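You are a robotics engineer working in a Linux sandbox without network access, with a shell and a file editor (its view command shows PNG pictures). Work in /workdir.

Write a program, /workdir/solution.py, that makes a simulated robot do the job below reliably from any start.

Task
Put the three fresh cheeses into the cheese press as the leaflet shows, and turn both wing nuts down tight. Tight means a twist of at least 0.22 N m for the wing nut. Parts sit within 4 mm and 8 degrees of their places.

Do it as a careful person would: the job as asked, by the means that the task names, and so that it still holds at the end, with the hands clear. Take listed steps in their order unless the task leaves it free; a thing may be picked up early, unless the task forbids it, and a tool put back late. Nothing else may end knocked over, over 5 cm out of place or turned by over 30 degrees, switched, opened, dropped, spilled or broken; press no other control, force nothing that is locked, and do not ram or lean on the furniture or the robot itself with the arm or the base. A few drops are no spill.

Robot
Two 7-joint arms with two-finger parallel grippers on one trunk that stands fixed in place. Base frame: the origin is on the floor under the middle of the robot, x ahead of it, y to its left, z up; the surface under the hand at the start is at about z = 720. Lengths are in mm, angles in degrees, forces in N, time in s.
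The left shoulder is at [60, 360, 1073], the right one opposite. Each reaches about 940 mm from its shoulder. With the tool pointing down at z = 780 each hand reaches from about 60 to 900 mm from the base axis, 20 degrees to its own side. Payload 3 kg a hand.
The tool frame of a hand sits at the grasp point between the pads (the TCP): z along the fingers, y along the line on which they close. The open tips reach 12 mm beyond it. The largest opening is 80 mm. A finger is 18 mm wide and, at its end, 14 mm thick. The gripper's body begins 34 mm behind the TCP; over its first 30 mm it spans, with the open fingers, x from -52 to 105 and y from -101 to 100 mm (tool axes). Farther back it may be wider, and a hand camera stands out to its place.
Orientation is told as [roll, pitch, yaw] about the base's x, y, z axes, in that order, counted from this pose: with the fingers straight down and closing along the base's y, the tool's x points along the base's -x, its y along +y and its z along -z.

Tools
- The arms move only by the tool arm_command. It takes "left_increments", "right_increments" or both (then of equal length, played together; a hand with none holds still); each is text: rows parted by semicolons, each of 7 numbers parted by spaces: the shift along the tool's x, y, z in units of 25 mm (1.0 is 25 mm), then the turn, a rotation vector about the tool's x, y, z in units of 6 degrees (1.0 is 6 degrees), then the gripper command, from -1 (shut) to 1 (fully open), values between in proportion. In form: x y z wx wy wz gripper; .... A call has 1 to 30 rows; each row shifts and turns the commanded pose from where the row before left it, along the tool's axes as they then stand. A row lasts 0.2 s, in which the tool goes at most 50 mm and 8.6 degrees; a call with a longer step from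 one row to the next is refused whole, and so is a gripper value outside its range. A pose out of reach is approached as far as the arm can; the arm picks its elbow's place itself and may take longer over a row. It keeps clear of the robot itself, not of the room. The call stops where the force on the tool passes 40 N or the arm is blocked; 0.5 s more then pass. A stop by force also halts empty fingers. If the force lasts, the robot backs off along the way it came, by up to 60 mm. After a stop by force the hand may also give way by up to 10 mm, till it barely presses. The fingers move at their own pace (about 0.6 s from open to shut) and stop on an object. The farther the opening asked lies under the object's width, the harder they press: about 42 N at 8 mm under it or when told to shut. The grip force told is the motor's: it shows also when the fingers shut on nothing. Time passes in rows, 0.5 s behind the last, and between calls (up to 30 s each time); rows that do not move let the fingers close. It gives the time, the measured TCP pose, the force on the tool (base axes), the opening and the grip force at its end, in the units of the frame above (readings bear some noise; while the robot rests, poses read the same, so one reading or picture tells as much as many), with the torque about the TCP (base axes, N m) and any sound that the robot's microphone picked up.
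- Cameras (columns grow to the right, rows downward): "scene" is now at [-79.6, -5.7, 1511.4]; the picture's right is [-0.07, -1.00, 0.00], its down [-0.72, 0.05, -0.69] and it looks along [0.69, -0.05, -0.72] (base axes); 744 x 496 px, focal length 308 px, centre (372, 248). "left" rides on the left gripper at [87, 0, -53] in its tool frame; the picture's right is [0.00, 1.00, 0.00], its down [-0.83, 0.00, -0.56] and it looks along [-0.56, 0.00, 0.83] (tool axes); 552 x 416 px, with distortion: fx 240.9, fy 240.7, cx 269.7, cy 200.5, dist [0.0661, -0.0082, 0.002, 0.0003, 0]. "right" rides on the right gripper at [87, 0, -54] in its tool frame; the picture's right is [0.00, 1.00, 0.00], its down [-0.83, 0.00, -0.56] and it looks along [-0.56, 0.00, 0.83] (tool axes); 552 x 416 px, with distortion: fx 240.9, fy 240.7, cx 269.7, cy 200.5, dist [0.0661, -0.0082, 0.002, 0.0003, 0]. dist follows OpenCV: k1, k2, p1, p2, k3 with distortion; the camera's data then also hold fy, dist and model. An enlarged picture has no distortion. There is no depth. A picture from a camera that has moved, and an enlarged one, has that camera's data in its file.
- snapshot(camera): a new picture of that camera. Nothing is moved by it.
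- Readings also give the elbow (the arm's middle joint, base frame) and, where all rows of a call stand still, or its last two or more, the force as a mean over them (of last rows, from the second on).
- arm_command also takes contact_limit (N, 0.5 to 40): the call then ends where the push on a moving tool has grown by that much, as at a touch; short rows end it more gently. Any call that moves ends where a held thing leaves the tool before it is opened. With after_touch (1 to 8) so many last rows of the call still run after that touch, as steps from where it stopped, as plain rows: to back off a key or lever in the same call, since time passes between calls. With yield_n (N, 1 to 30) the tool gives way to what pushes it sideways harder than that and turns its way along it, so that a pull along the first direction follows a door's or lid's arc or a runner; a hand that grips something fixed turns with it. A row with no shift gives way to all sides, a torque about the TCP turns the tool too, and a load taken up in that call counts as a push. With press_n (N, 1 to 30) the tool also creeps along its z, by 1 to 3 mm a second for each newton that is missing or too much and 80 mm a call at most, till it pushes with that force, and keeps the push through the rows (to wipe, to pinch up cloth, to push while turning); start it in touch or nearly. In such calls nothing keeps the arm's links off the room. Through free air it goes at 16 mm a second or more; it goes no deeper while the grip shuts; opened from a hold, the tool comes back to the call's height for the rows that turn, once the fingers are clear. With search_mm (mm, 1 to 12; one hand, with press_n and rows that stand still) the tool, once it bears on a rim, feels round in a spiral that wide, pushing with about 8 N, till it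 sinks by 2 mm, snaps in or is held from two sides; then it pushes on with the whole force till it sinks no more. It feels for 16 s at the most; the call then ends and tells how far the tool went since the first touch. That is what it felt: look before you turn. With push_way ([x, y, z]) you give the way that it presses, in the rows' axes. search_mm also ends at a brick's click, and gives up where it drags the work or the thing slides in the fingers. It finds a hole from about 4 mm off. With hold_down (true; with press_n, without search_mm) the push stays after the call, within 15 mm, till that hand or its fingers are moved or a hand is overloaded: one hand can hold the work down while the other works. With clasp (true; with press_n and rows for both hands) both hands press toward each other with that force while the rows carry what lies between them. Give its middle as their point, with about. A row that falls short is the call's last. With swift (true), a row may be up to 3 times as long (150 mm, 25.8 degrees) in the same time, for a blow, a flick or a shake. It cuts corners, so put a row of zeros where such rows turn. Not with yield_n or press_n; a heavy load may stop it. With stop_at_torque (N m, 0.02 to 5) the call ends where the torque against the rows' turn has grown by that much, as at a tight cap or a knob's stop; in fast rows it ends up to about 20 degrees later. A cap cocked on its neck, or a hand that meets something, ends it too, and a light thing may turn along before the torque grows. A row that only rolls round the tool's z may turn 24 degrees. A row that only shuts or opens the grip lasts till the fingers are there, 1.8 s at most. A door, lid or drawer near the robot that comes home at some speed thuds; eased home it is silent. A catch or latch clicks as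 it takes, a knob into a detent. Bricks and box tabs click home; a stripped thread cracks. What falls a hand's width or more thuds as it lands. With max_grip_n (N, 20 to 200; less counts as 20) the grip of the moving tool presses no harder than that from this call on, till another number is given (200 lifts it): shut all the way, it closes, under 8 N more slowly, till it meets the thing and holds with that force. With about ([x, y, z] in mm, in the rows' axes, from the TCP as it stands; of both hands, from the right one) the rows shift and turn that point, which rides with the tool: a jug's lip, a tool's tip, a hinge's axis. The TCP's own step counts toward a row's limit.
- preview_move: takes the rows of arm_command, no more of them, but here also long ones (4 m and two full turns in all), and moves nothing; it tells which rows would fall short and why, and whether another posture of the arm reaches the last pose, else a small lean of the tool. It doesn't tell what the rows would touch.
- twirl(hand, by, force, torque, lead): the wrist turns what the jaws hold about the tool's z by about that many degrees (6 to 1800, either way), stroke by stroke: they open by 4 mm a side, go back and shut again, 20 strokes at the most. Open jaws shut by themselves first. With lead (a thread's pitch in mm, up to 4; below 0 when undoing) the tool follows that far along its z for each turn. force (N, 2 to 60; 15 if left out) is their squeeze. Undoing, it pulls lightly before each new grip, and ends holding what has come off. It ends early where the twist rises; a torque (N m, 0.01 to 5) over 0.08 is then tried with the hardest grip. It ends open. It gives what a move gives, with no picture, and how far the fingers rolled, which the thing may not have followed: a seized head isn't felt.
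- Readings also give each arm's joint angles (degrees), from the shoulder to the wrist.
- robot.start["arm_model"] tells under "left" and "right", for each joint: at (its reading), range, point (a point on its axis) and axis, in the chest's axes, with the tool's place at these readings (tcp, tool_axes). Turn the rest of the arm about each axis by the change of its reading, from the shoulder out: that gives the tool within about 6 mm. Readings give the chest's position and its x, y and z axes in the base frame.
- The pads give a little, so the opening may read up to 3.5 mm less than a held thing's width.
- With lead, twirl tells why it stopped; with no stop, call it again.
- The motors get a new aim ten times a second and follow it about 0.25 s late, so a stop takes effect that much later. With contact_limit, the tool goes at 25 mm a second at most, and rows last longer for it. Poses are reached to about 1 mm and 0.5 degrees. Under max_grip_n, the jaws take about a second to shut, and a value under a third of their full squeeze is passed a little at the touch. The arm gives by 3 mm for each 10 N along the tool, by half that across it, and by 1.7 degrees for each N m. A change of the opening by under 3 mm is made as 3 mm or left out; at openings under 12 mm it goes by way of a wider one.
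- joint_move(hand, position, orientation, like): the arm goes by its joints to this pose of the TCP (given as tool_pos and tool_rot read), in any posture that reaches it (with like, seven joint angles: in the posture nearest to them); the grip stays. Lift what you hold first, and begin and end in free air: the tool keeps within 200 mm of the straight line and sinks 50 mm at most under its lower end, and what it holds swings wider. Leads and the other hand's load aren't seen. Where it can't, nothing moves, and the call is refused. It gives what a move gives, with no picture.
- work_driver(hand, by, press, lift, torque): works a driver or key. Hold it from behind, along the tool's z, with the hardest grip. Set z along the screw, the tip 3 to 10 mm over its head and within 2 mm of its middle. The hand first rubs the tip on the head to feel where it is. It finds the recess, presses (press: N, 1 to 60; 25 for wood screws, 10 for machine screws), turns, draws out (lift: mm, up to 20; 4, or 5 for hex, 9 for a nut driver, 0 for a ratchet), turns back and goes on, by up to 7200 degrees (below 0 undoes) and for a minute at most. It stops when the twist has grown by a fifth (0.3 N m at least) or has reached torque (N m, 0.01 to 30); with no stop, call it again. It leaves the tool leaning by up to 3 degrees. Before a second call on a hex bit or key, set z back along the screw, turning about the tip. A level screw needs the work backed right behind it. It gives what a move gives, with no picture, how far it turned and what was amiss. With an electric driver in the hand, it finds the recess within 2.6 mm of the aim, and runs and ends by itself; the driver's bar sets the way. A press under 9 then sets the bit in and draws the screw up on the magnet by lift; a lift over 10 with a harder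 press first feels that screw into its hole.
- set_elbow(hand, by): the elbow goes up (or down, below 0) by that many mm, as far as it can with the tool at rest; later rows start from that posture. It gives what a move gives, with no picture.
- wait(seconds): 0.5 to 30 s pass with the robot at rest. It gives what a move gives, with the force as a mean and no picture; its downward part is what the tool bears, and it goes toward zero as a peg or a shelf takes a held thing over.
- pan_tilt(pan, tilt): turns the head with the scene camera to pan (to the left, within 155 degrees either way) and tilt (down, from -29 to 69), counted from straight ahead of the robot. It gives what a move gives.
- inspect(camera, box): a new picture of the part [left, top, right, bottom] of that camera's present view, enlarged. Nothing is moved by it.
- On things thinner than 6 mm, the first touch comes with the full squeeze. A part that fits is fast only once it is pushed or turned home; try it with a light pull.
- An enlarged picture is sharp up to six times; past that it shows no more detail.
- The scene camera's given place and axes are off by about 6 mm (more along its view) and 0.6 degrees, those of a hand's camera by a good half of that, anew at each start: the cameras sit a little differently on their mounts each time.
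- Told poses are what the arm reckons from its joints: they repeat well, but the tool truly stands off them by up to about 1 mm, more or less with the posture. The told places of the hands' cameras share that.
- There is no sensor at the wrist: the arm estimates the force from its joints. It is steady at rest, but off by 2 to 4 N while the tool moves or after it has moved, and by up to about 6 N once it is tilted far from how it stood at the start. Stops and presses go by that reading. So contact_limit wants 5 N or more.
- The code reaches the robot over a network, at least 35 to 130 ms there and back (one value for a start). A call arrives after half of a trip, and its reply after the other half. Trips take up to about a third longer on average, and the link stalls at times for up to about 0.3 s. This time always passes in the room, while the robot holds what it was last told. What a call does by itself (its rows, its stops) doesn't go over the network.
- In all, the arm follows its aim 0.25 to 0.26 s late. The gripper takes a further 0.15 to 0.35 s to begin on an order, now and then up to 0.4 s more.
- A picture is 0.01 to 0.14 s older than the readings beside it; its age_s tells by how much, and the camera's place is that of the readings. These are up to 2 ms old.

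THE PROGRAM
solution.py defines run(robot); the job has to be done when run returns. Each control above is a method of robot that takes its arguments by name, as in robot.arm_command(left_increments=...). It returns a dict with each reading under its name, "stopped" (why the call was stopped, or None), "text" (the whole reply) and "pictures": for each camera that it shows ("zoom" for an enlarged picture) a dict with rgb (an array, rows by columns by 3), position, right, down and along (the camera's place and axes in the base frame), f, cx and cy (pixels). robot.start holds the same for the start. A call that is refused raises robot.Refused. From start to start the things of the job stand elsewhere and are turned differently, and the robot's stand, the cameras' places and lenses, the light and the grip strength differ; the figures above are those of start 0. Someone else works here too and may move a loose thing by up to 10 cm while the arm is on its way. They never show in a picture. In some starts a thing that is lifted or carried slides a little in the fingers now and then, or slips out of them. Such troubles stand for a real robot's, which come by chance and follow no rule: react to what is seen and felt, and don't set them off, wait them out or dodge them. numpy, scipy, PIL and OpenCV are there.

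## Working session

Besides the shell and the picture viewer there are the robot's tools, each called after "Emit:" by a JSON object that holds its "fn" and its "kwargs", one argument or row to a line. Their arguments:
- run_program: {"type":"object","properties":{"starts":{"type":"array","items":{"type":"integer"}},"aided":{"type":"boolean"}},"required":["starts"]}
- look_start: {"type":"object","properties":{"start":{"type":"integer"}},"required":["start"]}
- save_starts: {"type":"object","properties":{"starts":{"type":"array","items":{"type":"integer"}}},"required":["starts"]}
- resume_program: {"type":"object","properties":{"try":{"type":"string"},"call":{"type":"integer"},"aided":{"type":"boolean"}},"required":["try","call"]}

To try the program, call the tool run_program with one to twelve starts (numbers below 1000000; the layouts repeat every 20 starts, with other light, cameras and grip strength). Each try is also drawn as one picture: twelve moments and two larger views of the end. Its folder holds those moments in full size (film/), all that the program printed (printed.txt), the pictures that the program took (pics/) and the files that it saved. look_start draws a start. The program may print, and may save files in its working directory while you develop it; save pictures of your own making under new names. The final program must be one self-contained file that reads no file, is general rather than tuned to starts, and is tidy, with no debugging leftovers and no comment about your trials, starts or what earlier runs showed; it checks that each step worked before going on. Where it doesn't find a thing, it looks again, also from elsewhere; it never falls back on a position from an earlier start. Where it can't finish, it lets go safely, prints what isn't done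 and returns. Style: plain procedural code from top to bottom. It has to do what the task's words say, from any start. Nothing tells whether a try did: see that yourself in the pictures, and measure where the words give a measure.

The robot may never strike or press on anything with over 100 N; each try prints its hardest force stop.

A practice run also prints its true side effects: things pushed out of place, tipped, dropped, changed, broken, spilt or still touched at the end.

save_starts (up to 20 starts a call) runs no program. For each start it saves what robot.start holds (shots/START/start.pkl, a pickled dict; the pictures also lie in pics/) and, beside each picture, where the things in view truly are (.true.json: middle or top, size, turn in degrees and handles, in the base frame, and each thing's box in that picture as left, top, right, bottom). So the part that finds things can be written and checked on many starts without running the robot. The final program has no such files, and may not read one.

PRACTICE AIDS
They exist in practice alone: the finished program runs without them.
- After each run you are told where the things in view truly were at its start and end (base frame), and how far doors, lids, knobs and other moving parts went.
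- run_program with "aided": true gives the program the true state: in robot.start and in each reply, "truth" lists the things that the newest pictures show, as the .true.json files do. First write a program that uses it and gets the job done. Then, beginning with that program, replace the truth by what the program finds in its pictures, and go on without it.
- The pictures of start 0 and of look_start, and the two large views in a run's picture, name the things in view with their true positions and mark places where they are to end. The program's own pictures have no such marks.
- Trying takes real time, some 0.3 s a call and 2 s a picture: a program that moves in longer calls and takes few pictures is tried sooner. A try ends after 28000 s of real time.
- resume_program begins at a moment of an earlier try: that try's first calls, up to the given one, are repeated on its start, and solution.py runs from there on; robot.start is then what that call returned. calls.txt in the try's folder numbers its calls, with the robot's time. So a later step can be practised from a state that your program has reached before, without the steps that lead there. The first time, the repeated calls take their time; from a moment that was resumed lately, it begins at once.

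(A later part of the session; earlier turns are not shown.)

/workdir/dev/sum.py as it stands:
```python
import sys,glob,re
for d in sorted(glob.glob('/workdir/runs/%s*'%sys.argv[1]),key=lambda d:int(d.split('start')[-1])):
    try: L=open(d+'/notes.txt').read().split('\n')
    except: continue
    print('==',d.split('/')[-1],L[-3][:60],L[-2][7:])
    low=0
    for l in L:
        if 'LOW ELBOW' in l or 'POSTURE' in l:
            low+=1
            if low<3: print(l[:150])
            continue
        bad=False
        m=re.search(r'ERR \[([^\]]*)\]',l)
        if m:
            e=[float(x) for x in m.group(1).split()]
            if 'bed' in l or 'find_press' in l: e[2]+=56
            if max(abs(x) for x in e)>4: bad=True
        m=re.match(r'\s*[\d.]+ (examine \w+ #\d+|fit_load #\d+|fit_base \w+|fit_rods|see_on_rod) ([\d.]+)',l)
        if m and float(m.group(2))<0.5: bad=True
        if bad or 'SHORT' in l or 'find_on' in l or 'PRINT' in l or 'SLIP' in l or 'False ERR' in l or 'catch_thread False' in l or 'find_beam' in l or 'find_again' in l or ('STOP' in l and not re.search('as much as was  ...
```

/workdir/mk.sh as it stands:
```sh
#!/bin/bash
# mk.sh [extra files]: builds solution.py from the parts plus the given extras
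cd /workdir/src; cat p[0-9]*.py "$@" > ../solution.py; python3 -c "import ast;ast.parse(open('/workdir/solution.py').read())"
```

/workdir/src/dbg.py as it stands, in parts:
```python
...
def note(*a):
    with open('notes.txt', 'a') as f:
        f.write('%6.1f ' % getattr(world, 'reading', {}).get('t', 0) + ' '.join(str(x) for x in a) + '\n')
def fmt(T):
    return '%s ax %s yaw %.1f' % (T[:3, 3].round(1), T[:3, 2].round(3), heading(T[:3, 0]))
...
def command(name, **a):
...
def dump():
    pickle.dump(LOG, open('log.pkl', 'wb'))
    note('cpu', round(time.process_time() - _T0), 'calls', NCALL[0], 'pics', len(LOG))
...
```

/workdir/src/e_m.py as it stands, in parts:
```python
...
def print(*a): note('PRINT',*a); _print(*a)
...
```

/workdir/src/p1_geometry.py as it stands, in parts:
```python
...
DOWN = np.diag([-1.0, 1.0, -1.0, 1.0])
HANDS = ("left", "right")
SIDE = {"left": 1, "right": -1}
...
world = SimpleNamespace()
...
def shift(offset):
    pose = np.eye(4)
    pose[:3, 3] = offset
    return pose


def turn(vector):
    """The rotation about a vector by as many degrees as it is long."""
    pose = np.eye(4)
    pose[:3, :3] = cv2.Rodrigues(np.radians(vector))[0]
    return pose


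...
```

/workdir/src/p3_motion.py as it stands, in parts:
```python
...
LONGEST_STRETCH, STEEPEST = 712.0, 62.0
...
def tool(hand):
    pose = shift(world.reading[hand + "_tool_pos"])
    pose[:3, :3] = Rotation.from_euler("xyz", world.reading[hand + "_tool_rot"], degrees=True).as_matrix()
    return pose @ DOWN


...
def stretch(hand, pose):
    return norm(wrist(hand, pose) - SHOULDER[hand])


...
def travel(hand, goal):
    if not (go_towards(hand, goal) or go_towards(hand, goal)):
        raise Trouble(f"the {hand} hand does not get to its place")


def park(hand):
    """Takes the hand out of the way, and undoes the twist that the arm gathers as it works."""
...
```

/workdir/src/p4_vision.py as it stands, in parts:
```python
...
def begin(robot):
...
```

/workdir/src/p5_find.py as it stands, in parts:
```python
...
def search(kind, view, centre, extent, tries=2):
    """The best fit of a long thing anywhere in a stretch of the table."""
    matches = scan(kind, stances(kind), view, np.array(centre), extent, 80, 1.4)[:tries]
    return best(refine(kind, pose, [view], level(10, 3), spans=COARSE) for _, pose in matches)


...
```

Emit:
{"fn": "run_program", "kwargs": {
  "starts": [42,44,55,58],
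  "aided": true
}}

```text
start 42: the program ran to its end; ended at 1622 s after 969 calls; force stops 0; side effects: none; picture: runs/037_start42/film.png
truly, at the start (base frame, mm): press bed middle [769.0, -72.0, 802.0], turned -88.0 degrees; cheese mould middle [669.0, 162.0, 761.0], turned 19.0 degrees; fresh cheese middle [629.0, -332.0, 752.0], turned -170.0 degrees; wooden follower middle [774.0, 121.0, 751.0], turned -3.0 degrees; cheese mould middle [840.0, 321.0, 757.0], turned 6.0 degrees; fresh cheese middle [722.0, -363.0, 752.0], turned -86.0 degrees; wooden follower middle [645.0, 378.0, 741.0], turned 26.0 degrees; cheese mould middle [671.0, 259.0, 761.0], turned 164.0 degrees; fresh cheese middle [797.0, -290.0, 750.0], turned 97.0 degrees; wooden follower middle [777.0, 242.0, 751.0], turned -14.0 degrees; press beam middle [647.0, -76.0, 751.0], turned -88.0 degrees; wing nut middle [822.0, -394.0, 739.0], turned 162.0 degrees; wing nut middle [825.0, -467.0, 739.0], turned -120.0 degrees; draining board middle [719.0, -74.0, 731.0], turned -88.0 degrees
truly, at the end (base frame, mm): press bed middle [753.0, -79.0, 802.0], turned -81.0 degrees; cheese mould middle [764.0, -155.0, 787.0], turned -70.0 degrees; wooden follower middle [753.0, -80.0, 821.0], turned 6.0 degrees; cheese mould middle [754.0, -80.0, 787.0], turned -23.0 degrees; fresh cheese middle [764.0, -154.0, 780.0], turned -65.0 degrees; wooden follower middle [765.0, -154.0, 821.0], turned -132.0 degrees; cheese mould middle [742.0, -1.0, 787.0], turned 144.0 degrees; fresh cheese middle [754.0, -79.0, 780.0], turned 177.0 degrees; wooden follower middle [741.0, -1.0, 821.0], turned 68.0 degrees; press beam middle [753.0, -79.0, 851.0], turned -81.0 degrees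; wing nut middle [733.0, 48.0, 871.0], turned -160.0 degrees; wing nut middle [772.0, -205.0, 871.0], turned 37.0 degrees; wrapped cheese middle [595.0, -720.0, 740.0], turned -94.0 degrees; pasta box middle [690.0, -740.0, 750.0], turned -87.0 degrees
clear the beam away: the beam has slipped out of the left hand
put the left mould in: the mould has slipped out of the left hand
put the left cheese in: the cheese has slipped out of the right hand
start the left nut: the fingers meet something on their way to the nut
start the left nut: the fingers have missed the nut
start the left nut: the nut has slipped out of the right hand
The press is filled and both nuts are tight.

start 44: the program ran to its end; ended at 1509 s after 897 calls; force stops 0; side effects: none; picture: runs/037_start44/film.png
truly, at the start (base frame, mm): press bed middle [820.0, -90.0, 802.0], turned -90.0 degrees; cheese mould middle [699.0, 136.0, 761.0], turned -179.0 degrees; fresh cheese middle [700.0, -286.0, 752.0], turned 36.0 degrees; wooden follower middle [638.0, 38.0, 746.0], turned -2.0 degrees; cheese mould middle [795.0, 159.0, 761.0], turned 125.0 degrees; fresh cheese middle [798.0, -530.0, 746.0], turned -32.0 degrees; wooden follower middle [901.0, 153.0, 747.0], turned -51.0 degrees; cheese mould middle [745.0, 359.0, 756.0], turned 12.0 degrees; fresh cheese middle [712.0, -369.0, 752.0], turned 22.0 degrees; wooden follower middle [832.0, 345.0, 748.0], turned 34.0 degrees; press beam middle [698.0, -90.0, 751.0], turned -90.0 degrees; wing nut middle [636.0, -504.0, 729.0], turned 95.0 degrees; wing nut middle [783.0, -363.0, 739.0], turned 16.0 degrees
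truly, at the end (base frame, mm): press bed middle [792.0, -74.0, 802.0], turned -85.0 degrees; cheese mould middle [799.0, -150.0, 787.0], turned 142.0 degrees; fresh cheese middle [792.0, -74.0, 780.0], turned 171.0 degrees; wooden follower middle [798.0, -151.0, 821.0], turned 45.0 degrees; cheese mould middle [792.0, -74.0, 787.0], turned 139.0 degrees; wooden follower middle [792.0, -74.0, 821.0], turned 15.0 degrees; cheese mould middle [785.0, 4.0, 787.0], turned -72.0 degrees; fresh cheese middle [799.0, -150.0, 780.0], turned 105.0 degrees; wooden follower middle [785.0, 4.0, 821.0], turned -44.0 degrees; press beam middle [792.0, -74.0, 851.0], turned -84.0 degrees; wing nut middle [780.0, 54.0, 871.0], turned 122.0 degrees; wing nut middle [804.0, -201.0, 871.0], turned -132.0 degrees; wrapped cheese middle [645.0, -770.0, 740.0], turned -94.0 degrees
put the right cheese in: the cheese has slipped out of the right hand
put the middle follower in: the mould is not where it was
start the right nut: the nut has slipped out of the left hand
The press is filled and both nuts are tight.

start 55: the program ran to its end; ended at 1333 s after 840 calls; force stops 0; side effects: none; picture: runs/037_start55/film.png
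truly, at the start (base frame, mm): press bed middle [778.0, 6.0, 802.0], turned -90.0 degrees; cheese mould middle [637.0, 212.0, 761.0], turned -66.0 degrees; fresh cheese middle [581.0, -208.0, 746.0], turned -84.0 degrees; wooden follower middle [778.0, 221.0, 751.0], turned -90.0 degrees; cheese mould middle [671.0, 329.0, 761.0], turned -145.0 degrees; fresh cheese middle [643.0, -290.0, 752.0], turned -156.0 degrees; wooden follower middle [818.0, 301.0, 751.0], turned -108.0 degrees; cheese mould middle [644.0, 457.0, 756.0], turned -116.0 degrees; fresh cheese middle [624.0, -407.0, 752.0], turned -50.0 degrees; wooden follower middle [779.0, 417.0, 751.0], turned -157.0 degrees; press beam middle [656.0, 6.0, 751.0], turned -90.0 degrees; wing nut middle [731.0, -373.0, 739.0], turned -126.0 degrees; wing nut middle [832.0, -202.0, 739.0], turned -53.0 degrees; draining board middle [728.0, 6.0, 731.0], turned -90.0 degrees
truly, at the end (base frame, mm): press bed middle [768.0, 9.0, 802.0], turned -88.0 degrees; cheese mould middle [771.0, -69.0, 787.0], turned -123.0 degrees; wooden follower middle [766.0, 87.0, 821.0], turned -115.0 degrees; cheese mould middle [769.0, 9.0, 787.0], turned -133.0 degrees; wooden follower middle [770.0, 9.0, 821.0], turned -150.0 degrees; cheese mould middle [765.0, 87.0, 787.0], turned 150.0 degrees; wooden follower middle [772.0, -69.0, 820.0], turned -152.0 degrees; press beam middle [769.0, 8.0, 851.0], turned -88.0 degrees; wing nut middle [773.0, -119.0, 870.0], turned 67.0 degrees; wing nut middle [762.0, 137.0, 871.0], turned -26.0 degrees; wrapped cheese middle [595.0, -670.0, 740.0], turned -94.0 degrees; pasta box middle [690.0, -690.0, 750.0], turned -87.0 degrees
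clear the beam away: the beam has slipped out of the right hand
put the beam on: a beam is not where it was
start the left nut: the fingers have missed the nut
The press is filled and both nuts are tight.

start 58: the program ran to its end; ended at 1181 s after 746 calls; force stops 0; side effects: none; picture: runs/037_start58/film.png
truly, at the start (base frame, mm): press bed middle [758.0, -147.0, 802.0], turned -90.0 degrees; cheese mould middle [844.0, 123.0, 756.0], turned 6.0 degrees; fresh cheese middle [701.0, -349.0, 752.0], turned 139.0 degrees; wooden follower middle [738.0, 47.0, 751.0], turned -113.0 degrees; cheese mould middle [655.0, 153.0, 761.0], turned -90.0 degrees; fresh cheese middle [568.0, -486.0, 743.0], turned -140.0 degrees; wooden follower middle [634.0, 58.0, 751.0], turned 119.0 degrees; cheese mould middle [575.0, 273.0, 756.0], turned -135.0 degrees; fresh cheese middle [734.0, -440.0, 750.0], turned -49.0 degrees; wooden follower middle [834.0, 303.0, 741.0], turned -179.0 degrees; press beam middle [636.0, -146.0, 751.0], turned -90.0 degrees; wing nut middle [678.0, -597.0, 729.0], turned 14.0 degrees; wing nut middle [828.0, -497.0, 729.0], turned 2.0 degrees; draining board middle [708.0, -147.0, 731.0], turned -90.0 degrees; cheese press leaflet middle [982.0, -367.0, 853.0], turned -96.0 degrees
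truly, at the end (base frame, mm): press bed middle [758.0, -145.0, 802.0], turned -90.0 degrees; cheese mould middle [758.0, -146.0, 787.0], turned -32.0 degrees; wooden follower middle [760.0, -67.0, 821.0], turned -33.0 degrees; cheese mould middle [758.0, -223.0, 787.0], turned -127.0 degrees; wooden follower middle [759.0, -223.0, 820.0], turned 61.0 degrees; cheese mould middle [759.0, -67.0, 787.0], turned 172.0 degrees; wooden follower middle [759.0, -146.0, 821.0], turned 154.0 degrees; press beam middle [759.0, -145.0, 850.0], turned -90.0 degrees; wing nut middle [758.0, -17.0, 871.0], turned 116.0 degrees; wing nut middle [757.0, -273.0, 870.0], turned 35.0 degrees
start the left nut: the fingers have missed the nut
The press is filled and both nuts are tight.
```

```bash
cd /workdir; python3 dev/sum.py 037; grep -h joint_move runs/037_start42/notes.txt | cut -c1-170
```

```text
== 037_start42 1621.9 cpu 115 calls 969 pics 180 real 2607
 116.7 PRINT clear the beam away: the beam has slipped out of the left hand
 117.1   SLIP left None rows 24 from [646. -74. 782.] at [645. -74. 783.] to [ 430.  500. 1020.] F 0.1 
 166.1 find_beam 0.59 ERR [-0.7  0.3 -0.2] tilt 0.2/0
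 183.5 fit_load #33 0.41 d [0. 0. 0.] [-0. -0. -0.] ERR [ 0.4  1.5 -1.5] tilt 0.4/5
 186.6 fit_load #35 0.35 d [0. 0. 0.] [0. 0. 0.] ERR [ 1.   1.2 -1.5] tilt 0.1/6
 199.6   POSTURE left [-137.   47.  120.  148.  -43.   67.   13.] [427.4, 500.6, 1017.7]
 200.4   POSTURE left [-137.   47.  120.  148.  -43.   67.   13.] [427.6, 500.1, 1019.7]
 274.7   SLIP left mould rows 31 from [670. 259. 807.] at [720.   5. 829.] to [766.   6. 823.] F 19.3 
 274.7 PRINT put the left mould in: the mould has slipped out of the left hand
 292.2 find_on_press mould 0.75 ['ERR [-1.2  1.3  0. ] tilt 0.0/0']
 300.0 find_again mould missing []
 467.3   SLIP right cheese rows 5 from [ 630. -332.  770.] at [ 631. -331.  794.] to [ 630. -332.  795.] F 0.1 
 467.3 PRINT put the left cheese in: the cheese has slipped out of the right hand
 477.1 find_again cheese missing []
 966.9   STOP arm_command stopped in row 12 (right hand): the arm was blocked (forearm on something outside); the commanded pose is now 
 968.5 PRINT start the left nut: the fingers meet something on their way to the nut
 984.0 find_again nut missing []
1021.6 PRINT start the left nut: the fingers have missed the nut
1036.4 find_again nut missing []
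1068.0   SLIP right nut rows 5 from [ 811. -403.  754.] at [ 812. -404.  779.] to [ 811. -403.  779.] F 18.2 
1068.0 PRINT start the left nut: the nut has slipped out of the right hand
1100.8 find_again nut missing []
1367.0   STOP arm_command stopped in row 1 (left hand): it sank and bears again, or is held from two sides; the commanded pose is now th
1621.9 PRINT The press is filled and both nuts are tight.
== 037_start44 1509.4 cpu 99 calls 897 pics 166 real 2458
 348.0   SLIP right cheese rows 29 from [ 700. -288.  795.] at [ 683. -166.  798.] to [ 808. -150.  865.] F 0.0 
 348.0 PRINT put the right cheese in: the cheese has slipped out of the right hand
 361.0 find_again cheese missing []
 614.3 fit_base mould 0.30 d [0. 0. 0.] [-0. -0.  0.] ERR [ 1.4  0.3 -0. ] tilt 0.0/0
 621.5 PRINT put the middle follower in: the mould is not where it was
 875.2   SLIP left nut rows 36 from [615.  47. 760.] at [618.  69. 762.] to [623. 109. 751.] F 0.1 
 875.2 PRINT start the right nut: the nut has slipped out of the left hand
 888.6 find_again nut missing []
 992.4   STOP arm_command stopped in row 1 (right hand): it sank and bears again, or is held from two sides; the commanded pose is now t
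1509.4 PRINT The press is filled and both nuts are tight.
== 037_start55 1333.2 cpu 104 calls 840 pics 159 real 2245
 113.4   SLIP right beam rows 5 from [655.   8. 757.] at [655.   8. 782.] to [655.   8. 782.] F 0.0 
 113.4 PRINT clear the beam away: the beam has slipped out of the right hand
 160.2 find_beam 0.65 ERR [ 0.7 -0.8  0.3] tilt 0.2/0
 464.8 fit_load #78 0.46 d [-0.1 -0.  -0.3] [ 0.3  0.2 -0. ] ERR [-1.   0.   0.7] tilt 0.7/1
 595.6   POSTURE left [-132.   53.  116.  147.  -49.   71.   17.] [430.4, 500.8, 1017.7]
 596.3   POSTURE left [-132.   53.  116.  147.  -48.   72.   17.] [430.5, 501.0, 1019.8]
 609.0 PRINT put the beam on: a beam is not where it was
 651.4 find_beam 0.56 ERR [-0.3 -0.1  2.6] tilt 0.8/0
 669.4 examine beam #108 0.48 d [-0.2  0.  -0. ] [-1.1  0.1 -0.1] ERR [ 0.8 -0.5  2.5] tilt 2.3/0
 820.8   STOP arm_command stopped in row 1 (right hand): it sank and bears again, or is held from two sides; the commanded pose is now t
1003.4 PRINT start the left nut: the fingers have missed the nut
1015.8 find_again nut missing []
1128.0   STOP arm_command stopped in row 1 (left hand): it sank and bears again, or is held from two sides; the commanded pose is now th
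1333.2 PRINT The press is filled and both nuts are tight.
== 037_start58 1181.0 cpu 77 calls 746 pics 136 real 2019
 692.6   POSTURE left [-144.   38.  126.  148.  -35.   62.    7.] [430.3, 501.0, 1019.9]
 693.4   POSTURE left [-144.   38.  126.  148.  -35.   62.    7.] [430.4, 500.7, 1019.8]
 744.7   STOP arm_command stopped in row 1 (right hand): it sank and bears again, or is held from two sides; the commanded pose is now t
 884.0 PRINT start the left nut: the fingers have missed the nut
 898.7 find_again nut missing []
 962.9   STOP arm_command stopped in row 1 (right hand): it sank and bears again, or is held from two sides; the commanded pose is now t
1181.0 PRINT The press is filled and both nuts are tight.
 122.7   joint_move left [ 20.  34.  22.  80. -18.  64. -41.] -> [-26. -23.   6. 151.   3.  52. -23.] [429.1, 500.1, 1019.8] 2.8s
 157.9   joint_move right [  7. -25. -28. 150. -14.  54. -10.] -> [-27. -23.   7. 150.   3.  52. -23.] [429.9, -500.1, 1019.8] 2.5s
 205.2   joint_move left [-137.   47.  120.  148.  -43.   67.   13.] -> [-27. -23.   7. 150.   3.  53. -23.] [430.0, 500.0, 1020.3] 4.8s
 309.3   joint_move left [-55. -27.  34. 150.  18.  54. -35.] -> [-27. -23.   6. 150.   3.  52. -23.] [430.4, 500.1, 1020.4] 1.6s
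 576.6   joint_move right [  8. -25. -29. 150. -15.  54. -10.] -> [-27. -23.   6. 151.   3.  52. -23.] [430.0, -500.0, 1020.1] 1.7s
 978.1   joint_move right [ 16. -28. -37. 150. -20.  55.  -5.] -> [-27. -23.   6. 151.   3.  52. -23.] [430.1, -500.2, 1019.8] 2.0s
1030.4   joint_move right [  6. -25. -26. 150. -14.  54. -11.] -> [-28. -23.   7. 150.   3.  53. -23.] [430.1, -500.2, 1020.2] 1.8s
1076.4   joint_move right [ 15. -28. -36. 150. -20.  55.  -6.] -> [-28. -23.   7. 150.   4.  52. -24.] [430.0, -500.1, 1020.1] 2.0s
1090.7   joint_move left [-50. -26.  30. 150.  16.  54. -33.] -> [-27. -23.   6. 150.   3.  52. -23.] [429.9, 500.1, 1019.7] 1.5s
1172.7   joint_move left [-137.   46.  120.  148.  -43.   67.   13.] -> [-27. -23.   6. 151.   3.  52. -23.] [429.8, 499.8, 1019.7] 4.4s
1256.3   joint_move right [ 37. -40. -56. 148. -37.  63.   8.] -> [-28. -23.   7. 150.   3.  53. -24.] [429.6, -500.1, 1019.6] 2.6s
```

View /workdir/runs/037_start42/film.png

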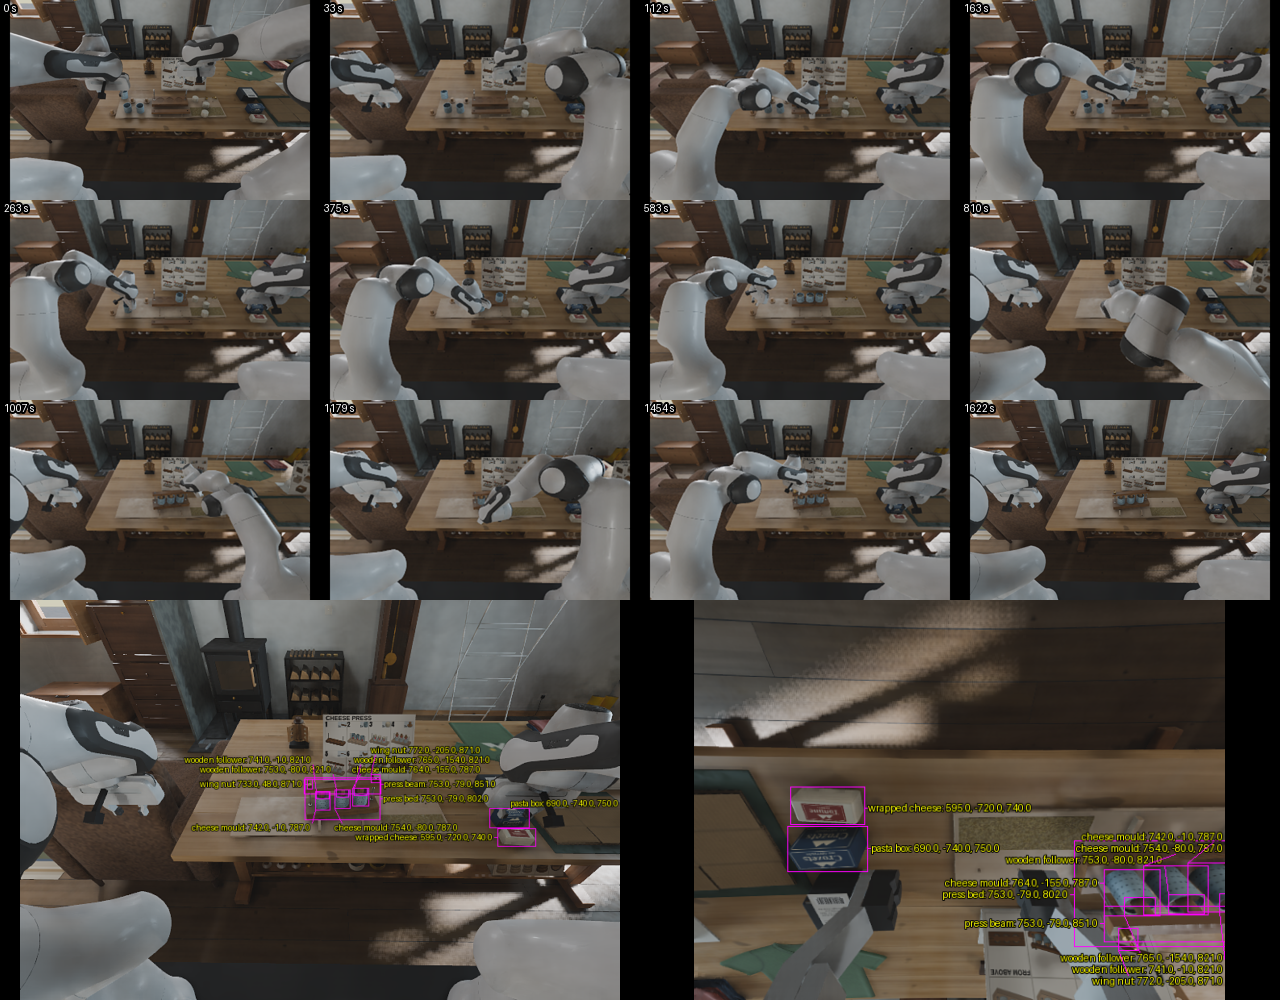

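```bash
cd /workdir; awk '$1>935 && $1<1075' runs/037_start42/notes.txt | cut -c1-260; echo; grep -B9 "have missed the nut" runs/037_start5[58]/notes.txt | cut -d/ -f3- | cut -c1-200; echo;  awk '$1>590 && $1<700' runs/037_start55/notes.txt | cut -c1-200; awk '$1>590 && $1<630' runs/037_start44/notes.txt | cut -c1-200
```

```text
 947.3 examine nut #129 0.74 d [-3.2  2.4  4.1] [ -6.9 -21.3   0.1] ERR [ 0.   1.1 -0.1] tilt 90.3/90
 947.3 choose nut->('bed', 0) none cpu 84
 947.3 choose ->('board', 0) right nut at [ 816. -402.  739.] lean 90 hold [-2. 11. 15.] 55 w 40 sw -36,4 roll 28 cpu 86
 958.8 examine nut #131 0.76 d [ 0.4 -0.2 -0. ] [-0.  -0.1 -0.6] ERR [ 0.5  0.9 -0.1] tilt 90.3/90
 960.4 examine nut #132 0.74 d [-0.1  0.  -0. ] [ 0.1 -0.2  0.3] ERR [ 0.4  0.9 -0.1] tilt 90.1/90
 966.9   STOP arm_command stopped in row 12 (right hand): the arm was blocked (forearm on something outside); the commanded pose is now 
 968.5 PRINT start the left nut: the fingers meet something on their way to the nut
 968.5 SAVE recover_1_631 call 631
 968.5 real 1547
 978.1   joint_move right [ 16. -28. -37. 150. -20.  55.  -5.] -> [-27. -23.   6. 151.   3.  52. -23.] [430.1, -500.2, 1019.8] 2.0s
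 984.0 find_again nut missing []
 984.0 SAVE start_nut_128.0_639 call 639
 984.0 real 1565
 984.0 choose []->('bed', 0) none cpu 88
 995.4 examine nut #134 0.68 d [-0.9  0.1  5.1] [-10.4 -30.3   0.3] ERR [0.4 1.  0.1] tilt 90.7/90
 995.4 choose nut->('bed', 0) none cpu 89
 995.4 choose ->('board', 0) right nut at [ 816. -403.  739.] lean 91 hold [-1. 11. 15.] 55 w 40 sw -36,3 roll 28 cpu 92
1007.0 examine nut #136 0.76 d [ 0.1 -0.2 -0. ] [ 0.1 -0.1 -0.9] ERR [0.6 0.7 0.1] tilt 90.6/90
1008.6 examine nut #137 0.69 d [ 0.2  0.  -0.1] [ 0.2 -0.1  0.5] ERR [0.7 0.8 0.1] tilt 90.4/90
1021.6 PRINT start the left nut: the fingers have missed the nut
1021.6 SAVE recover_2_660 call 660
1021.6 real 1615
1030.4   joint_move right [  6. -25. -26. 150. -14.  54. -11.] -> [-28. -23.   7. 150.   3.  53. -23.] [430.1, -500.2, 1020.2] 1.8s
1036.4 find_again nut missing []
1036.4 SAVE start_nut_128.0_668 call 668
1036.4 real 1632
1036.4 choose []->('bed', 0) none cpu 94
1047.8 examine nut #139 0.64 d [-0.6  0.2 13.8] [-19.6 -12.4   2.3] ERR [-0.4  0.6  0.8] tilt 91.6/90
1047.8 choose nut->('bed', 0) none cpu 95
1047.8 choose nut->('board', 0) none cpu 96
1047.8 choose ->('board', 90) right nut at [ 811. -410.  740.] lean 92 hold [ 0. 14.  6.] 90 w 11 sw -13,-8 roll -95 cpu 97
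1055.9 examine nut #141 0.73 d [-0.9  1.1 -0.2] [ 0.3 -0.6 -1.9] ERR [-1.2  1.4  0.8] tilt 90.9/90
1057.4 examine nut #142 0.71 d [-0.4  0.2 -0.1] [-0.2 -0.4 -0.7] ERR [-1.5  1.5  0.8] tilt 90.7/90
1066.5 grip 10.5 25.2
1068.0   STOP arm_command stopped in row 5 (right hand): the held thing left the tool; the commanded pose is now the measured one
1068.0   SLIP right nut rows 5 from [ 811. -403.  754.] at [ 812. -404.  779.] to [ 811. -403.  779.] F 18.2 
1068.0 PRINT start the left nut: the nut has slipped out of the right hand
1068.0 SAVE recover_3_688 call 688
1068.0 real 1677

notes.txt- 951.5 grip 12.0 38.3
notes.txt- 953.1 fit_load #135 0.70 d [-2.4  1.1  0.7] [ 6.1 -3.1  9.2] ERR [-0.6  0.5  0.7] tilt 96.1/96
notes.txt- 960.5 fit_load #136 0.74 d [ 0.2 -0.5 -0.9] [-0.6  0.1 -0.7] ERR [ 0.7  1.1 -0.2] tilt 89.9/91
notes.txt- 960.5 line_up sw 15,-10 roll 1
notes.txt- 980.5 examine nut #137 0.61 d [ 1.2 -7.5  1.3] [ 20.1  -3.4 -12.6] ERR [ 0.5 -0.2  1.6] tilt 91.1/90
notes.txt- 980.5 choose nut->('bed', 0) none cpu 88
notes.txt- 980.5 choose ->('board', 0) left nut at [587.  -3. 731.] lean 91 hold [-2.  5. 14.] 67 w 40 sw -5,-24 roll 67 cpu 90
notes.txt- 988.8 examine nut #139 0.75 d [-1.5  0.5 -0.1] [-0.1  0.2  0.6] ERR [-1.   0.2  1.5] tilt 91.0/90
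notes.txt- 990.2 examine nut #140 0.74 d [-0.4 -0.5 -0.1] [-0.2  0.  -0. ] ERR [-1.4 -0.4  1.5] tilt 91.0/90
notes.txt:1003.4 PRINT start the left nut: the fingers have missed the nut
--
notes.txt- 847.4 stroke right 180 False h 0.7 [756.6, -275.6, 874.8] F [-3.8, -2.8, 5.0] w 16.0
notes.txt- 851.2 SAVE start_nut_128.0_572 call 572
notes.txt- 851.2 real 1408
notes.txt- 851.2 choose []->('bed', 0) none cpu 68
notes.txt- 860.5 examine nut #118 0.74 d [ 1.1 -1.2 -3.1] [  8.4 -25.8   3.8] ERR [-0.   0.4  0.6] tilt 89.8/90
notes.txt- 860.5 choose nut->('bed', 0) none cpu 69
notes.txt- 860.5 choose ->('board', 0) right nut at [ 681. -607.  730.] lean 90 hold [-2.  6. 15.] 55 w 40 sw -34,-8 roll 80 cpu 70
notes.txt- 869.4 examine nut #120 0.75 d [0.4 1.7 0. ] [-0.2 -0.2 -0. ] ERR [0.4 2.2 0.6] tilt 90.1/90
notes.txt- 871.0 examine nut #121 0.70 d [ 0.9 -0.3 -0. ] [0.1 0.  0.2] ERR [1.2 1.8 0.6] tilt 89.9/90
notes.txt: 884.0 PRINT start the left nut: the fingers have missed the nut

 590.3 sits_right True ERR [-1.2 -0.9  0. ] tilt 0.0/0
 590.3 SAVE put_in_beam_427 call 427
 590.3 real 984
 595.6   POSTURE left [-132.   53.  116.  147.  -49.   71.   17.] [430.4, 500.8, 1017.7]
 596.3   POSTURE left [-132.   53.  116.  147.  -48.   72.   17.] [430.5, 501.0, 1019.8]
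 600.7   joint_move left [-132.   53.  116.  147.  -48.   72.   17.] -> [-28. -23.   7. 150.   3.  53. -23.] [429.6, 499.6, 1019.8] 4.4s
 600.7 choose ->('bed', 0) right beam at [569.  65. 720.] lean 0 hold [ -0. -47.  14.] 0 w 32 sw 0,0 roll 8 cpu 67
 607.4 examine beam #99 0.68 d [-0.4 -2.1  0. ] [0.1 0.  0.4] ERR [ 0.4 -0.3  0. ] tilt 0.1/0
 609.0 PRINT put the beam on: a beam is not where it was
 609.0 SAVE recover_1_436 call 436
 609.0 real 1008
 651.4 find_beam 0.56 ERR [-0.3 -0.1  2.6] tilt 0.8/0
 651.4 SAVE put_in_beam_459 call 459
 651.4 real 1065
 655.5   POSTURE left [-143.   40.  124.  148.  -36.   62.    8.] [429.3, 500.4, 1019.6]
 656.3   POSTURE left [-143.   40.  124.  148.  -36.   63.    8.] [429.7, 500.3, 1019.6]
 660.9   joint_move left [-143.   40.  124.  148.  -36.   63.    8.] -> [-28. -23.   7. 150.   4.  52. -23.] [430.2, 500.0, 1019.7] 4.6s
 660.9 choose ->('bed', 0) right beam at [536. 156. 723.] lean 1 hold [ -0. -47.  14.] 0 w 32 sw -1,0 roll -0 cpu 73
 668.0 examine beam #107 0.63 d [ 1.3 -0.6 -0.1] [-0.4  0.1  0. ] ERR [ 0.9 -0.6  2.5] tilt 1.2/0
 669.4 examine beam #108 0.48 d [-0.2  0.  -0. ] [-1.1  0.1 -0.1] ERR [ 0.8 -0.5  2.5] tilt 2.3/0
 678.5 grip 31.6 37.8
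 680.1 fit_load #109 0.80 d [-0.5  1.1 -2.6] [ 1.8 -0.4  0.1] ERR [ 0.1 -0.4 -0.1] tilt 0.6/0
 685.8 fit_rods 1.00 d [0.  0.5 0. ] [-0.  -0.   0.1]
 689.2 fit_load #113 0.81 d [ 0.2 -0.1  0.1] [-0.1 -0.2 -0. ] ERR [ 0.3 -0.1  0.3] tilt 0.2/1
 689.2 fit_rods 1.00 d [-0.4  0.1  0. ] [-0. -0. -0.]
 692.7 line_up sw -2,1 roll 21
 696.9 fit_load #115 0.67 d [-0.1 -0.1 -0.7] [-1.   0.   0.1] ERR [-0.1 -0.1 -0.1] tilt 1.2/0
 595.7 examine follower #90 0.66 d [-0.7 -0.3  0.2] [-0.7  1.9  0.2] ERR [1.4 0.3 1.2] tilt 16.7/15
 597.3 examine follower #91 0.68 d [ 0.  -0.1 -0.3] [ 0.8 -0.2 -0.2] ERR [ 1.4 -0.1  0.9] tilt 16.5/15
 607.0 grip 22.9 33.9
 608.7 fit_load #92 0.72 d [-0.1  0.4  0.3] [ 0.  -1.4 -0. ] ERR [1.6 0.3 0.9] tilt 15.1/15
 614.3 fit_load #93 0.68 d [ 2.4  0.5 -2.3] [ 0.6 -2.5  0. ] ERR [ 1.7  1.1 -1.4] tilt 2.5/0
 614.3 fit_base mould 0.30 d [0. 0. 0.] [-0. -0.  0.] ERR [ 1.4  0.3 -0. ] tilt 0.0/0
 617.9 fit_load #94 0.63 d [-0.1  0.1  2.4] [ 0.   0.4 -0. ] ERR [2.4 0.6 1.4] tilt 0.3/3
 617.9 fit_base mould 0.60 d [0.4 0.1 0. ] [ 0.  0. -0.] ERR [ 1.9  0.4 -0. ] tilt 0.0/0
 621.5 fit_load #95 0.72 d [1.2 0.6 0.6] [ 0.4 -1.9  0. ] ERR [2.7 1.4 2. ] tilt 2.1/2
 621.5 PRINT put the middle follower in: the mould is not where it was
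 621.5 SAVE recover_1_423 call 423
 621.5 real 978
 629.1 fit_load #96 0.77 d [-2.8 -1.1  0.2] [-1.2  4.1  0.2] ERR [1.2 1.1 1.3] tilt 16.1/16
 629.1 line_up sw 13,-40 roll -103
```

```bash
cd /workdir; cat > dev/nutg.py <<'E'
import glob,re
for f in sorted(glob.glob('/workdir/runs/03[0-9]*/notes.txt')+glob.glob('/workdir/runs/0[4-9]*/notes.txt')):
    L=open(f).read().split('\n'); cur=None
    for l in L:
        m=re.search(r'choose (->\S+ \S+) (\w+) nut at (\[.*?\]) lean (\d+) hold (\[.*?\]) (\d+) w ([\d.]+) (sw \S+ roll \S+)',l)
        if m: cur=m.groups(); err=''
        if cur and 'examine nut' in l: err=l[l.find('ERR'):]
        if cur and (' grip ' in l or 'PRINT' in l):
            if cur[6]=='40': print(f.split('/')[-2][:12].ljust(12),cur[1][0],cur[2],cur[3],cur[4],cur[5],cur[7],err,'|',l[7:].replace('PRINT','')[-45:])
            cur=None
E
python3 dev/nutg.py
```

```text
033_start103 r [543.   7. 729.] 92 [ 2.  6. 14.] 67 sw 12,-22 roll -56 ERR [-1.1 -0.1 -0.7] tilt 90.8/90 | grip 39.4 29.6
033_start103 r [ 842. -353.  728.] 89 [-0. 11. 13.] 67 sw -5,-22 roll -58 ERR [ 0.2  0.3 -0.5] tilt 89.7/90 | grip 40.6 30.4
033_start105 r [ 652. -401.  740.] 89 [ 2.  5. 14.] 67 sw 8,21 roll 119 ERR [-0.1  1.5 -0.5] tilt 89.8/90 | grip 39.3 27.7
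033_start105 l [544.  63. 728.] 90 [-2.  6. 14.] 67 sw 1,-23 roll 78 ERR [ 0.9  0.1 -1.1] tilt 90.2/90 | grip 39.6 28.2
033_start106 l [564.   6. 728.] 90 [-2.  6. 14.] 67 sw 1,-23 roll 83 ERR [ 2.   0.9 -0.8] tilt 90.2/90 | grip 39.2 35.2
033_start106 r [565.  50. 728.] 90 [-2.  5. 14.] 67 sw 10,-21 roll -59 ERR [-0.1  0.1 -0.4] tilt 90.1/90 | grip 39.2 34.7
033_start106 r [558.  48. 719.] 0 [ 0.  0. 21.] 180 sw -0,-0 roll 36 ERR [-0.1  0.2 -0.5] tilt 0.1/0 | grip 40.6 34.8
033_start106 r [554.  46. 719.] 0 [ 0.  0. 21.] 180 sw -0,-0 roll 35 ERR [ 0.  -0.1 -0.5] tilt 0.1/0 | grip 40.6 34.5
033_start106 r [ 723. -173.  729.] 1 [-0.  2. 21.] 180 sw 1,-0 roll 15 ERR [ 0.4  0.5 -0.5] tilt 0.6/0 | grip 40.6 35.0
033_start106 r [ 724. -171.  730.] 1 [ 0. -2. 21.] 180 sw 1,-0 roll 14 ERR [ 0.4  0.4 -0.1] tilt 0.6/0 | grip 40.6 35.3
033_start106 l [563. -29. 733.] 121 [-0.  8.  9.] 90 sw 11,-29 roll -75 ERR [-0.1 -0.8 -0.5] tilt 122.1/122 | grip 40.6 34.9
033_start106 r [566. -51. 729.] 90 [-2.  6. 14.] 67 sw 11,-20 roll -46 ERR [-0.1 -0.5 -0.4] tilt 90.1/90 | grip 39.2 34.5
033_start108 l [572.  -8. 730.] 91 [-2.  5. 14.] 67 sw -1,-24 roll 81 ERR [-1.5  0.3  0.4] tilt 90.8/90 | grip 39.3 31.6
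033_start108 l [563.   6. 730.] 90 [ 1.  4. 16.] 67 sw -2,-23 roll 75 ERR [-3.3 -0.1  0.9] tilt 90.6/90 |  the fingers have missed the nut
033_start108 l [570. -73. 729.] 90 [-2.  5. 14.] 67 sw -12,-20 roll 55 ERR [-1.4  0.3  0.1] tilt 90.6/90 | grip 39.3 32.6
033_start110 l [613.  -2. 728.] 90 [-2.  6. 15.] 55 sw 17,-31 roll -73 ERR [-0.1 -2.5 -1.2] tilt 90.1/90 |  the fingers have missed the nut
033_start110 r [612.  -2. 728.] 90 [-2.  6. 14.] 67 sw 10,-21 roll -54 ERR [ 0.1  0.2 -0.9] tilt 90.0/90 | grip 39.1 37.2
033_start110 r [ 857. -298.  738.] 91 [ 0.  8. 19.] 90 sw 1,-1 roll 2 ERR [ 0.3 -0.  -1. ] tilt 90.4/90 | grip 40.6 37.1
033_start110 r [611. -61. 728.] 89 [ 2.  6. 14.] 67 sw -1,-22 roll -78 ERR [ 0.8 -0.6 -0.9] tilt 89.5/90 | grip 39.1 36.4
033_start110 r [603.  -3. 719.] 0 [-0.  2. 20.] 180 sw -0,0 roll -66 ERR [ 0.6  0.2 -1.1] tilt 0.3/0 | grip 40.5 36.8
033_start110 r [ 598. -243.  719.] 0 [-0.  2. 20.] 180 sw -0,-0 roll -14 ERR [ 0.1 -0.3 -0.7] tilt 0.2/0 | grip 40.5 37.1
033_start110 r [603. -63. 720.] 0 [-0.  2. 20.] 180 sw 0,-0 roll -60 ERR [ 0.4 -0.5 -0.3] tilt 0.3/0 | grip 40.6 37.3
033_start110 r [ 598. -243.  719.] 1 [-0.  2. 20.] 180 sw -1,-0 roll -14 ERR [-0.1 -0.5 -0.6] tilt 0.4/0 | grip 40.6 36.2
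033_start110 r [603. -62. 720.] 1 [-0.  2. 20.] 180 sw 0,-1 roll -60  |  a nut is not where it was
033_start110 r [632.  -3. 720.] 0 [ 0. -5. 21.] 180 sw 0,-0 roll -63 ERR [ 0.9  0.  -0. ] tilt 0.4/0 | grip 40.6 37.2
033_start110 r [603. -63. 720.] 0 [ 0. -2. 20.] 180 sw 0,-0 roll -60 ERR [ 0.9 -0.1 -0.2] tilt 0.4/0 | grip 40.5 37.2
033_start110 r [ 597. -243.  720.] 0 [ 0. -2. 20.] 180 sw -0,-0 roll -13 ERR [ 0.4 -0.6 -0.2] tilt 0.2/0 | grip 40.5 37.6
033_start110 r [603. -63. 720.] 1 [ 0. -2. 20.] 180 sw 0,-1 roll -61 ERR [ 0.3 -0.3 -0.2] tilt 0.4/0 | grip 40.5 36.7
033_start110 r [ 598. -243.  720.] 0 [ 0. -2. 20.] 180 sw -0,-0 roll -13 ERR [ 0.8 -0.  -0.1] tilt 0.3/0 | grip 40.5 37.0
033_start110 r [604. -63. 720.] 0 [ 0. -2. 20.] 180 sw 0,-0 roll -60 ERR [-0.  -0.6  0.1] tilt 0.2/0 | grip 40.6 37.0
033_start110 r [ 597. -242.  720.] 1 [ 0. -2. 20.] 180 sw -0,-0 roll -14 ERR [ 0.7 -0.1 -0.1] tilt 0.4/0 | grip 40.5 37.2
033_start110 r [605.  -3. 720.] 1 [ 0. -2. 20.] 180 sw 0,-0 roll -65 ERR [-0.3 -0.4 -0.1] tilt 0.4/0 | grip 40.5 37.1
033_start110 r [ 597. -242.  719.] 1 [ 0. -2. 20.] 180 sw -1,-0 roll -14 ERR [ 0.8  0.4 -0.6] tilt 0.4/0 | grip 40.5 37.3
033_start110 r [604. -63. 720.] 1 [ 0. -2. 20.] 180 sw 0,-0 roll -61 ERR [ 0.5  0.2 -0. ] tilt 0.3/0 | grip 40.6 36.8
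033_start110 r [ 598. -243.  720.] 0 [ 0. -2. 20.] 180 sw 0,-0 roll -13 ERR [ 0.3 -0.5 -0.2] tilt 0.3/0 | grip 40.5 36.8
033_start110 r [605.  -3. 720.] 0 [ 0. -2. 20.] 180 sw 0,-0 roll -64 ERR [ 0.3 -0.2 -0.1] tilt 0.3/0 | grip 40.6 37.3
033_start110 r [ 597. -242.  720.] 0 [ 0. -2. 20.] 180 sw -0,-0 roll -13 ERR [ 0.5 -0.2  0.2] tilt 0.4/0 | grip 40.5 37.0
033_start110 r [603. -63. 720.] 1 [ 0. -2. 20.] 180 sw 0,-1 roll -60 ERR [0.2 0.1 0. ] tilt 0.5/0 | grip 40.5 37.3
033_start110 r [ 598. -243.  720.] 0 [ 0. -2. 20.] 180 sw 0,-0 roll -14 ERR [-0.5 -0.3  0.4] tilt 0.4/0 | grip 40.6 37.5
033_start110 r [605.  -3. 720.] 1 [ 0. -2. 20.] 180 sw 0,-0 roll -65 ERR [-0.1 -0.3  0.1] tilt 0.4/0 | grip 40.6 36.8
033_start110 r [ 598. -242.  720.] 0 [ 0. -2. 20.] 180 sw -0,-0 roll -14 ERR [ 1.   0.1 -0.4] tilt 0.3/0 | grip 40.5 36.8
033_start110 r [604. -64. 720.] 1 [ 0. -2. 20.] 180 sw 0,-0 roll -60 ERR [ 0.1  0.1 -0.2] tilt 0.4/0 | grip 40.6 36.8
033_start111 l [549.  -7. 729.] 90 [-2.  5. 14.] 67 sw -11,-20 roll 51 ERR [ 0.9 -0.1  0.2] tilt 90.2/90 | grip 39.4 37.9
033_start111 l [551.  -5. 728.] 90 [-2.  6. 14.] 67 sw -1,-23 roll 80 ERR [ 2.5 -0.  -0.5] tilt 90.1/90 | grip 39.1 37.8
033_start111 r [583.   1. 728.] 90 [ 2.  6. 14.] 67 sw 2,-23 roll -76 ERR [-1.4 -1.  -0.8] tilt 90.2/90 | grip 38.9 38.0
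033_start111 r [581.  10. 719.] 0 [ 0. -5. 24.] 180 sw -0,0 roll -59 ERR [-0.5 -0.4 -0.5] tilt 0.5/0 | grip 40.4 38.2
033_start113 r [569.  -1. 728.] 89 [ 2.  6. 14.] 67 sw 2,-22 roll -77 ERR [ 1.9 -0.2 -1.2] tilt 89.7/90 | grip 39.6 29.1
033_start113 l [571. 126. 727.] 90 [ 2.  7. 16.] 55 sw 24,-26 roll -65 ERR [ 0.8  0.7 -2.1] tilt 90.1/90 | grip 39.4 29.1
033_start113 r [562.  76. 717.] 0 [-0.  2. 20.] 180 sw 0,0 roll -70 ERR [ 2.9 -0.2 -2.9] tilt 0.1/0 | grip 40.6 29.1
033_start113 r [562.  97. 718.] 1 [-0.  2. 20.] 180 sw 0,1 roll -72 ERR [ 2.3 -0.2 -2.4] tilt 0.3/0 | grip 40.6 29.5
033_start118 r [ 680. -608.  729.] 90 [-2.  6. 15.] 55 sw -34,-9 roll 81 ERR [-0.2 -0.1 -0.3] tilt 90.1/90 | grip 38.8 37.2
033_start118 r [548.  -1. 729.] 90 [ 2.  5. 14.] 67 sw 12,-20 roll -52 ERR [ 0.6  0.3 -0.2] tilt 89.9/90 | grip 39.0 36.1
033_start118 r [540.  72. 722.] 0 [-0.  2. 20.] 180 sw 0,0 roll -70 ERR [-1.6 -0.3  2. ] tilt 0.2/0 | grip 40.5 36.6
033_start118 r [541.  93. 721.] 1 [-0.  2. 20.] 180 sw -0,1 roll -74 ERR [-1.4 -0.9  1.4] tilt 0.1/0 | grip 40.5 36.7
033_start118 r [542.  53. 721.] 1 [-0.  2. 20.] 180 sw 0,1 roll -70 ERR [-0.9 -0.1  1. ] tilt 0.2/0 | grip 40.5 37.2
033_start118 r [541.  94. 721.] 1 [-0.  2. 20.] 180 sw -0,1 roll -73 ERR [-1.2 -0.6  1.3] tilt 0.1/0 | grip 40.5 36.5
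033_start118 r [542.  53. 721.] 0 [-0.  2. 20.] 180 sw -0,0 roll -71 ERR [-0.6 -1.   0.8] tilt 0.0/0 | grip 40.5 37.3
033_start118 r [542.  94. 722.] 1 [-0.  2. 20.] 180 sw -0,1 roll -74 ERR [-1.  -0.5  1.5] tilt 0.1/0 | grip 40.5 36.7
034_start42  r [ 836. -470.  737.] 88 [ 2.  7. 17.] 45 sw -22,-37 roll 111 ERR [-0.5  1.8 -1.4] tilt 88.5/90 | grip 39.4 24.7
034_start42  r [ 816. -402.  739.] 91 [-1. 11. 15.] 55 sw -36,3 roll 28 ERR [ 0.1  0.8 -0. ] tilt 90.4/90 | grip 38.6 25.1
034_start42  r [ 822. -392.  745.] 125 [0. 6. 6.] 115 sw -9,4 roll 21 ERR [-0.1  0.7  1.2] tilt 124.8/124 | grip 40.6 24.6
034_start42  r [ 810. -474.  743.] 120 [-0.  8.  9.] 90 sw -6,-30 roll 131 ERR [-0.3  1.7 -0.8] tilt 121.6/122 | grip 40.6 25.0
034_start42  l [568.  39. 733.] 120 [ 0.  9. 13.] 115 sw -2,-4 roll 50 ERR [ 1.2 -1.8 -0.6] tilt 120.3/122 | grip 41.0 25.1
034_start42  r [572.  64. 729.] 94 [ 2.  6. 14.] 67 sw 0,-27 roll -85 ERR [ 3.2  0.9 -1. ] tilt 92.6/90 | grip 39.8 25.1
034_start50  r [623. -49. 728.] 90 [-2.  6. 15.] 55 sw -20,-29 roll 71 ERR [ 0.9  0.9 -0.8] tilt 90.5/90 | grip 39.2 31.2
034_start50  r [ 860. -299.  737.] 90 [-2. 10. 13.] 67 sw 23,-9 roll -1 ERR [ 4.   3.6 -1.8] tilt 89.8/90 | grip 37.8 31.7
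034_start50  l [626. -41. 729.] 91 [-2.  6. 15.] 55 sw 17,-31 roll -71 ERR [ 1.2  1.2 -0.6] tilt 90.8/90 | grip 39.4 31.9
037_start42  r [ 836. -470.  739.] 88 [ 2.  6. 16.] 45 sw -23,-37 roll 111 ERR [-0.4  0.9 -0. ] tilt 88.7/90 | grip 39.4 25.2
037_start42  r [ 816. -402.  739.] 90 [-2. 11. 15.] 55 sw -36,4 roll 28 ERR [ 0.4  0.9 -0.1] tilt 90.1/90 | ingers meet something on their way to the nut
037_start42  r [ 816. -403.  739.] 91 [-1. 11. 15.] 55 sw -36,3 roll 28 ERR [0.7 0.8 0.1] tilt 90.4/90 | the left nut: the fingers have missed the nut
037_start42  r [573. -65. 729.] 90 [-2.  6. 15.] 55 sw -20,-29 roll 69 ERR [ 0.2  1.2 -0.3] tilt 90.6/90 | grip 39.4 25.0
037_start44  l [628.  56. 727.] 90 [ 2.  7. 16.] 55 sw 19,-29 roll -73 ERR [ 0.7  1.  -2.3] tilt 90.0/90 | grip 39.0 33.5
037_start44  l [635.  88. 718.] 0 [-0.  5. 22.] 0 sw 0,-0 roll 40 ERR [ 0.6 -0.8 -1.6] tilt 0.3/0 | grip 40.6 31.4
037_start44  r [ 625. -505.  729.] 90 [-0.  8. 17.] 55 sw -3,34 roll -26 ERR [ 0.3  0.2 -0.3] tilt 90.0/90 | grip 40.7 33.9
037_start55  r [ 740. -380.  740.] 90 [-2.  7. 17.] 45 sw -27,-36 roll 99 ERR [0.2 0.1 1. ] tilt 90.5/90 | grip 40.0 37.9
037_start55  l [587.  -3. 731.] 91 [-2.  5. 14.] 67 sw -5,-24 roll 67 ERR [-1.4 -0.4  1.5] tilt 91.0/90 | the left nut: the fingers have missed the nut
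037_start55  l [600. -17. 722.] 1 [ 0. -2. 21.] 0 sw 0,-1 roll -52 ERR [-1.4  1.1  2. ] tilt 0.2/0 | grip 40.4 38.0
037_start58  r [566. -39. 730.] 89 [ 2.  5. 14.] 67 sw 11,-19 roll -48 ERR [-0.7 -0.3  0.8] tilt 90.0/90 | grip 39.2 30.9
037_start58  r [ 681. -607.  730.] 90 [-2.  6. 15.] 55 sw -34,-8 roll 80 ERR [1.2 1.8 0.6] tilt 89.9/90 | the left nut: the fingers have missed the nut
```

```bash
cd /workdir; cat > src/e_t.py <<'E'
def run(robot):
    begin(robot)
    for h in HANDS: park(h)
    out=[]
    for h in HANDS:
        s=SIDE[h]
        for x,y,z in ((600,-30,900),(800,400,900),(740,100,930)):
            for sx,sy in ((0,0),(35,0),(55,0),(30,-30),(0,-55),(-30,-30),(-55,0),(-35,0),(0,30)):
                g=shift((x,y*s,z+30*(y==100)*(abs(sx)>30)))@turn(np.array([sx*s,sy,0.]))@DOWN
                if stretch(h,g)>LONGEST_STRETCH: continue
                try: travel(h,g)
                except Trouble as t: note('fail',h,fmt(g))
                command('wait',seconds=.7)
                out.append((h,tool(h),world.reading[h+'_joint angles'],world.reading[h+'_elbow'],(sx*s,sy)))
                if (x,sx) in ((800,35),(800,-35),(800,0)) and sy==0:
                    r=command('snapshot',camera='scene')
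            park(h)
    pickle.dump((out,robot.start['arm_model']),open('post.pkl','wb'))
E
./mk.sh dbg.py e_t.py
```

```text
(no output)
```

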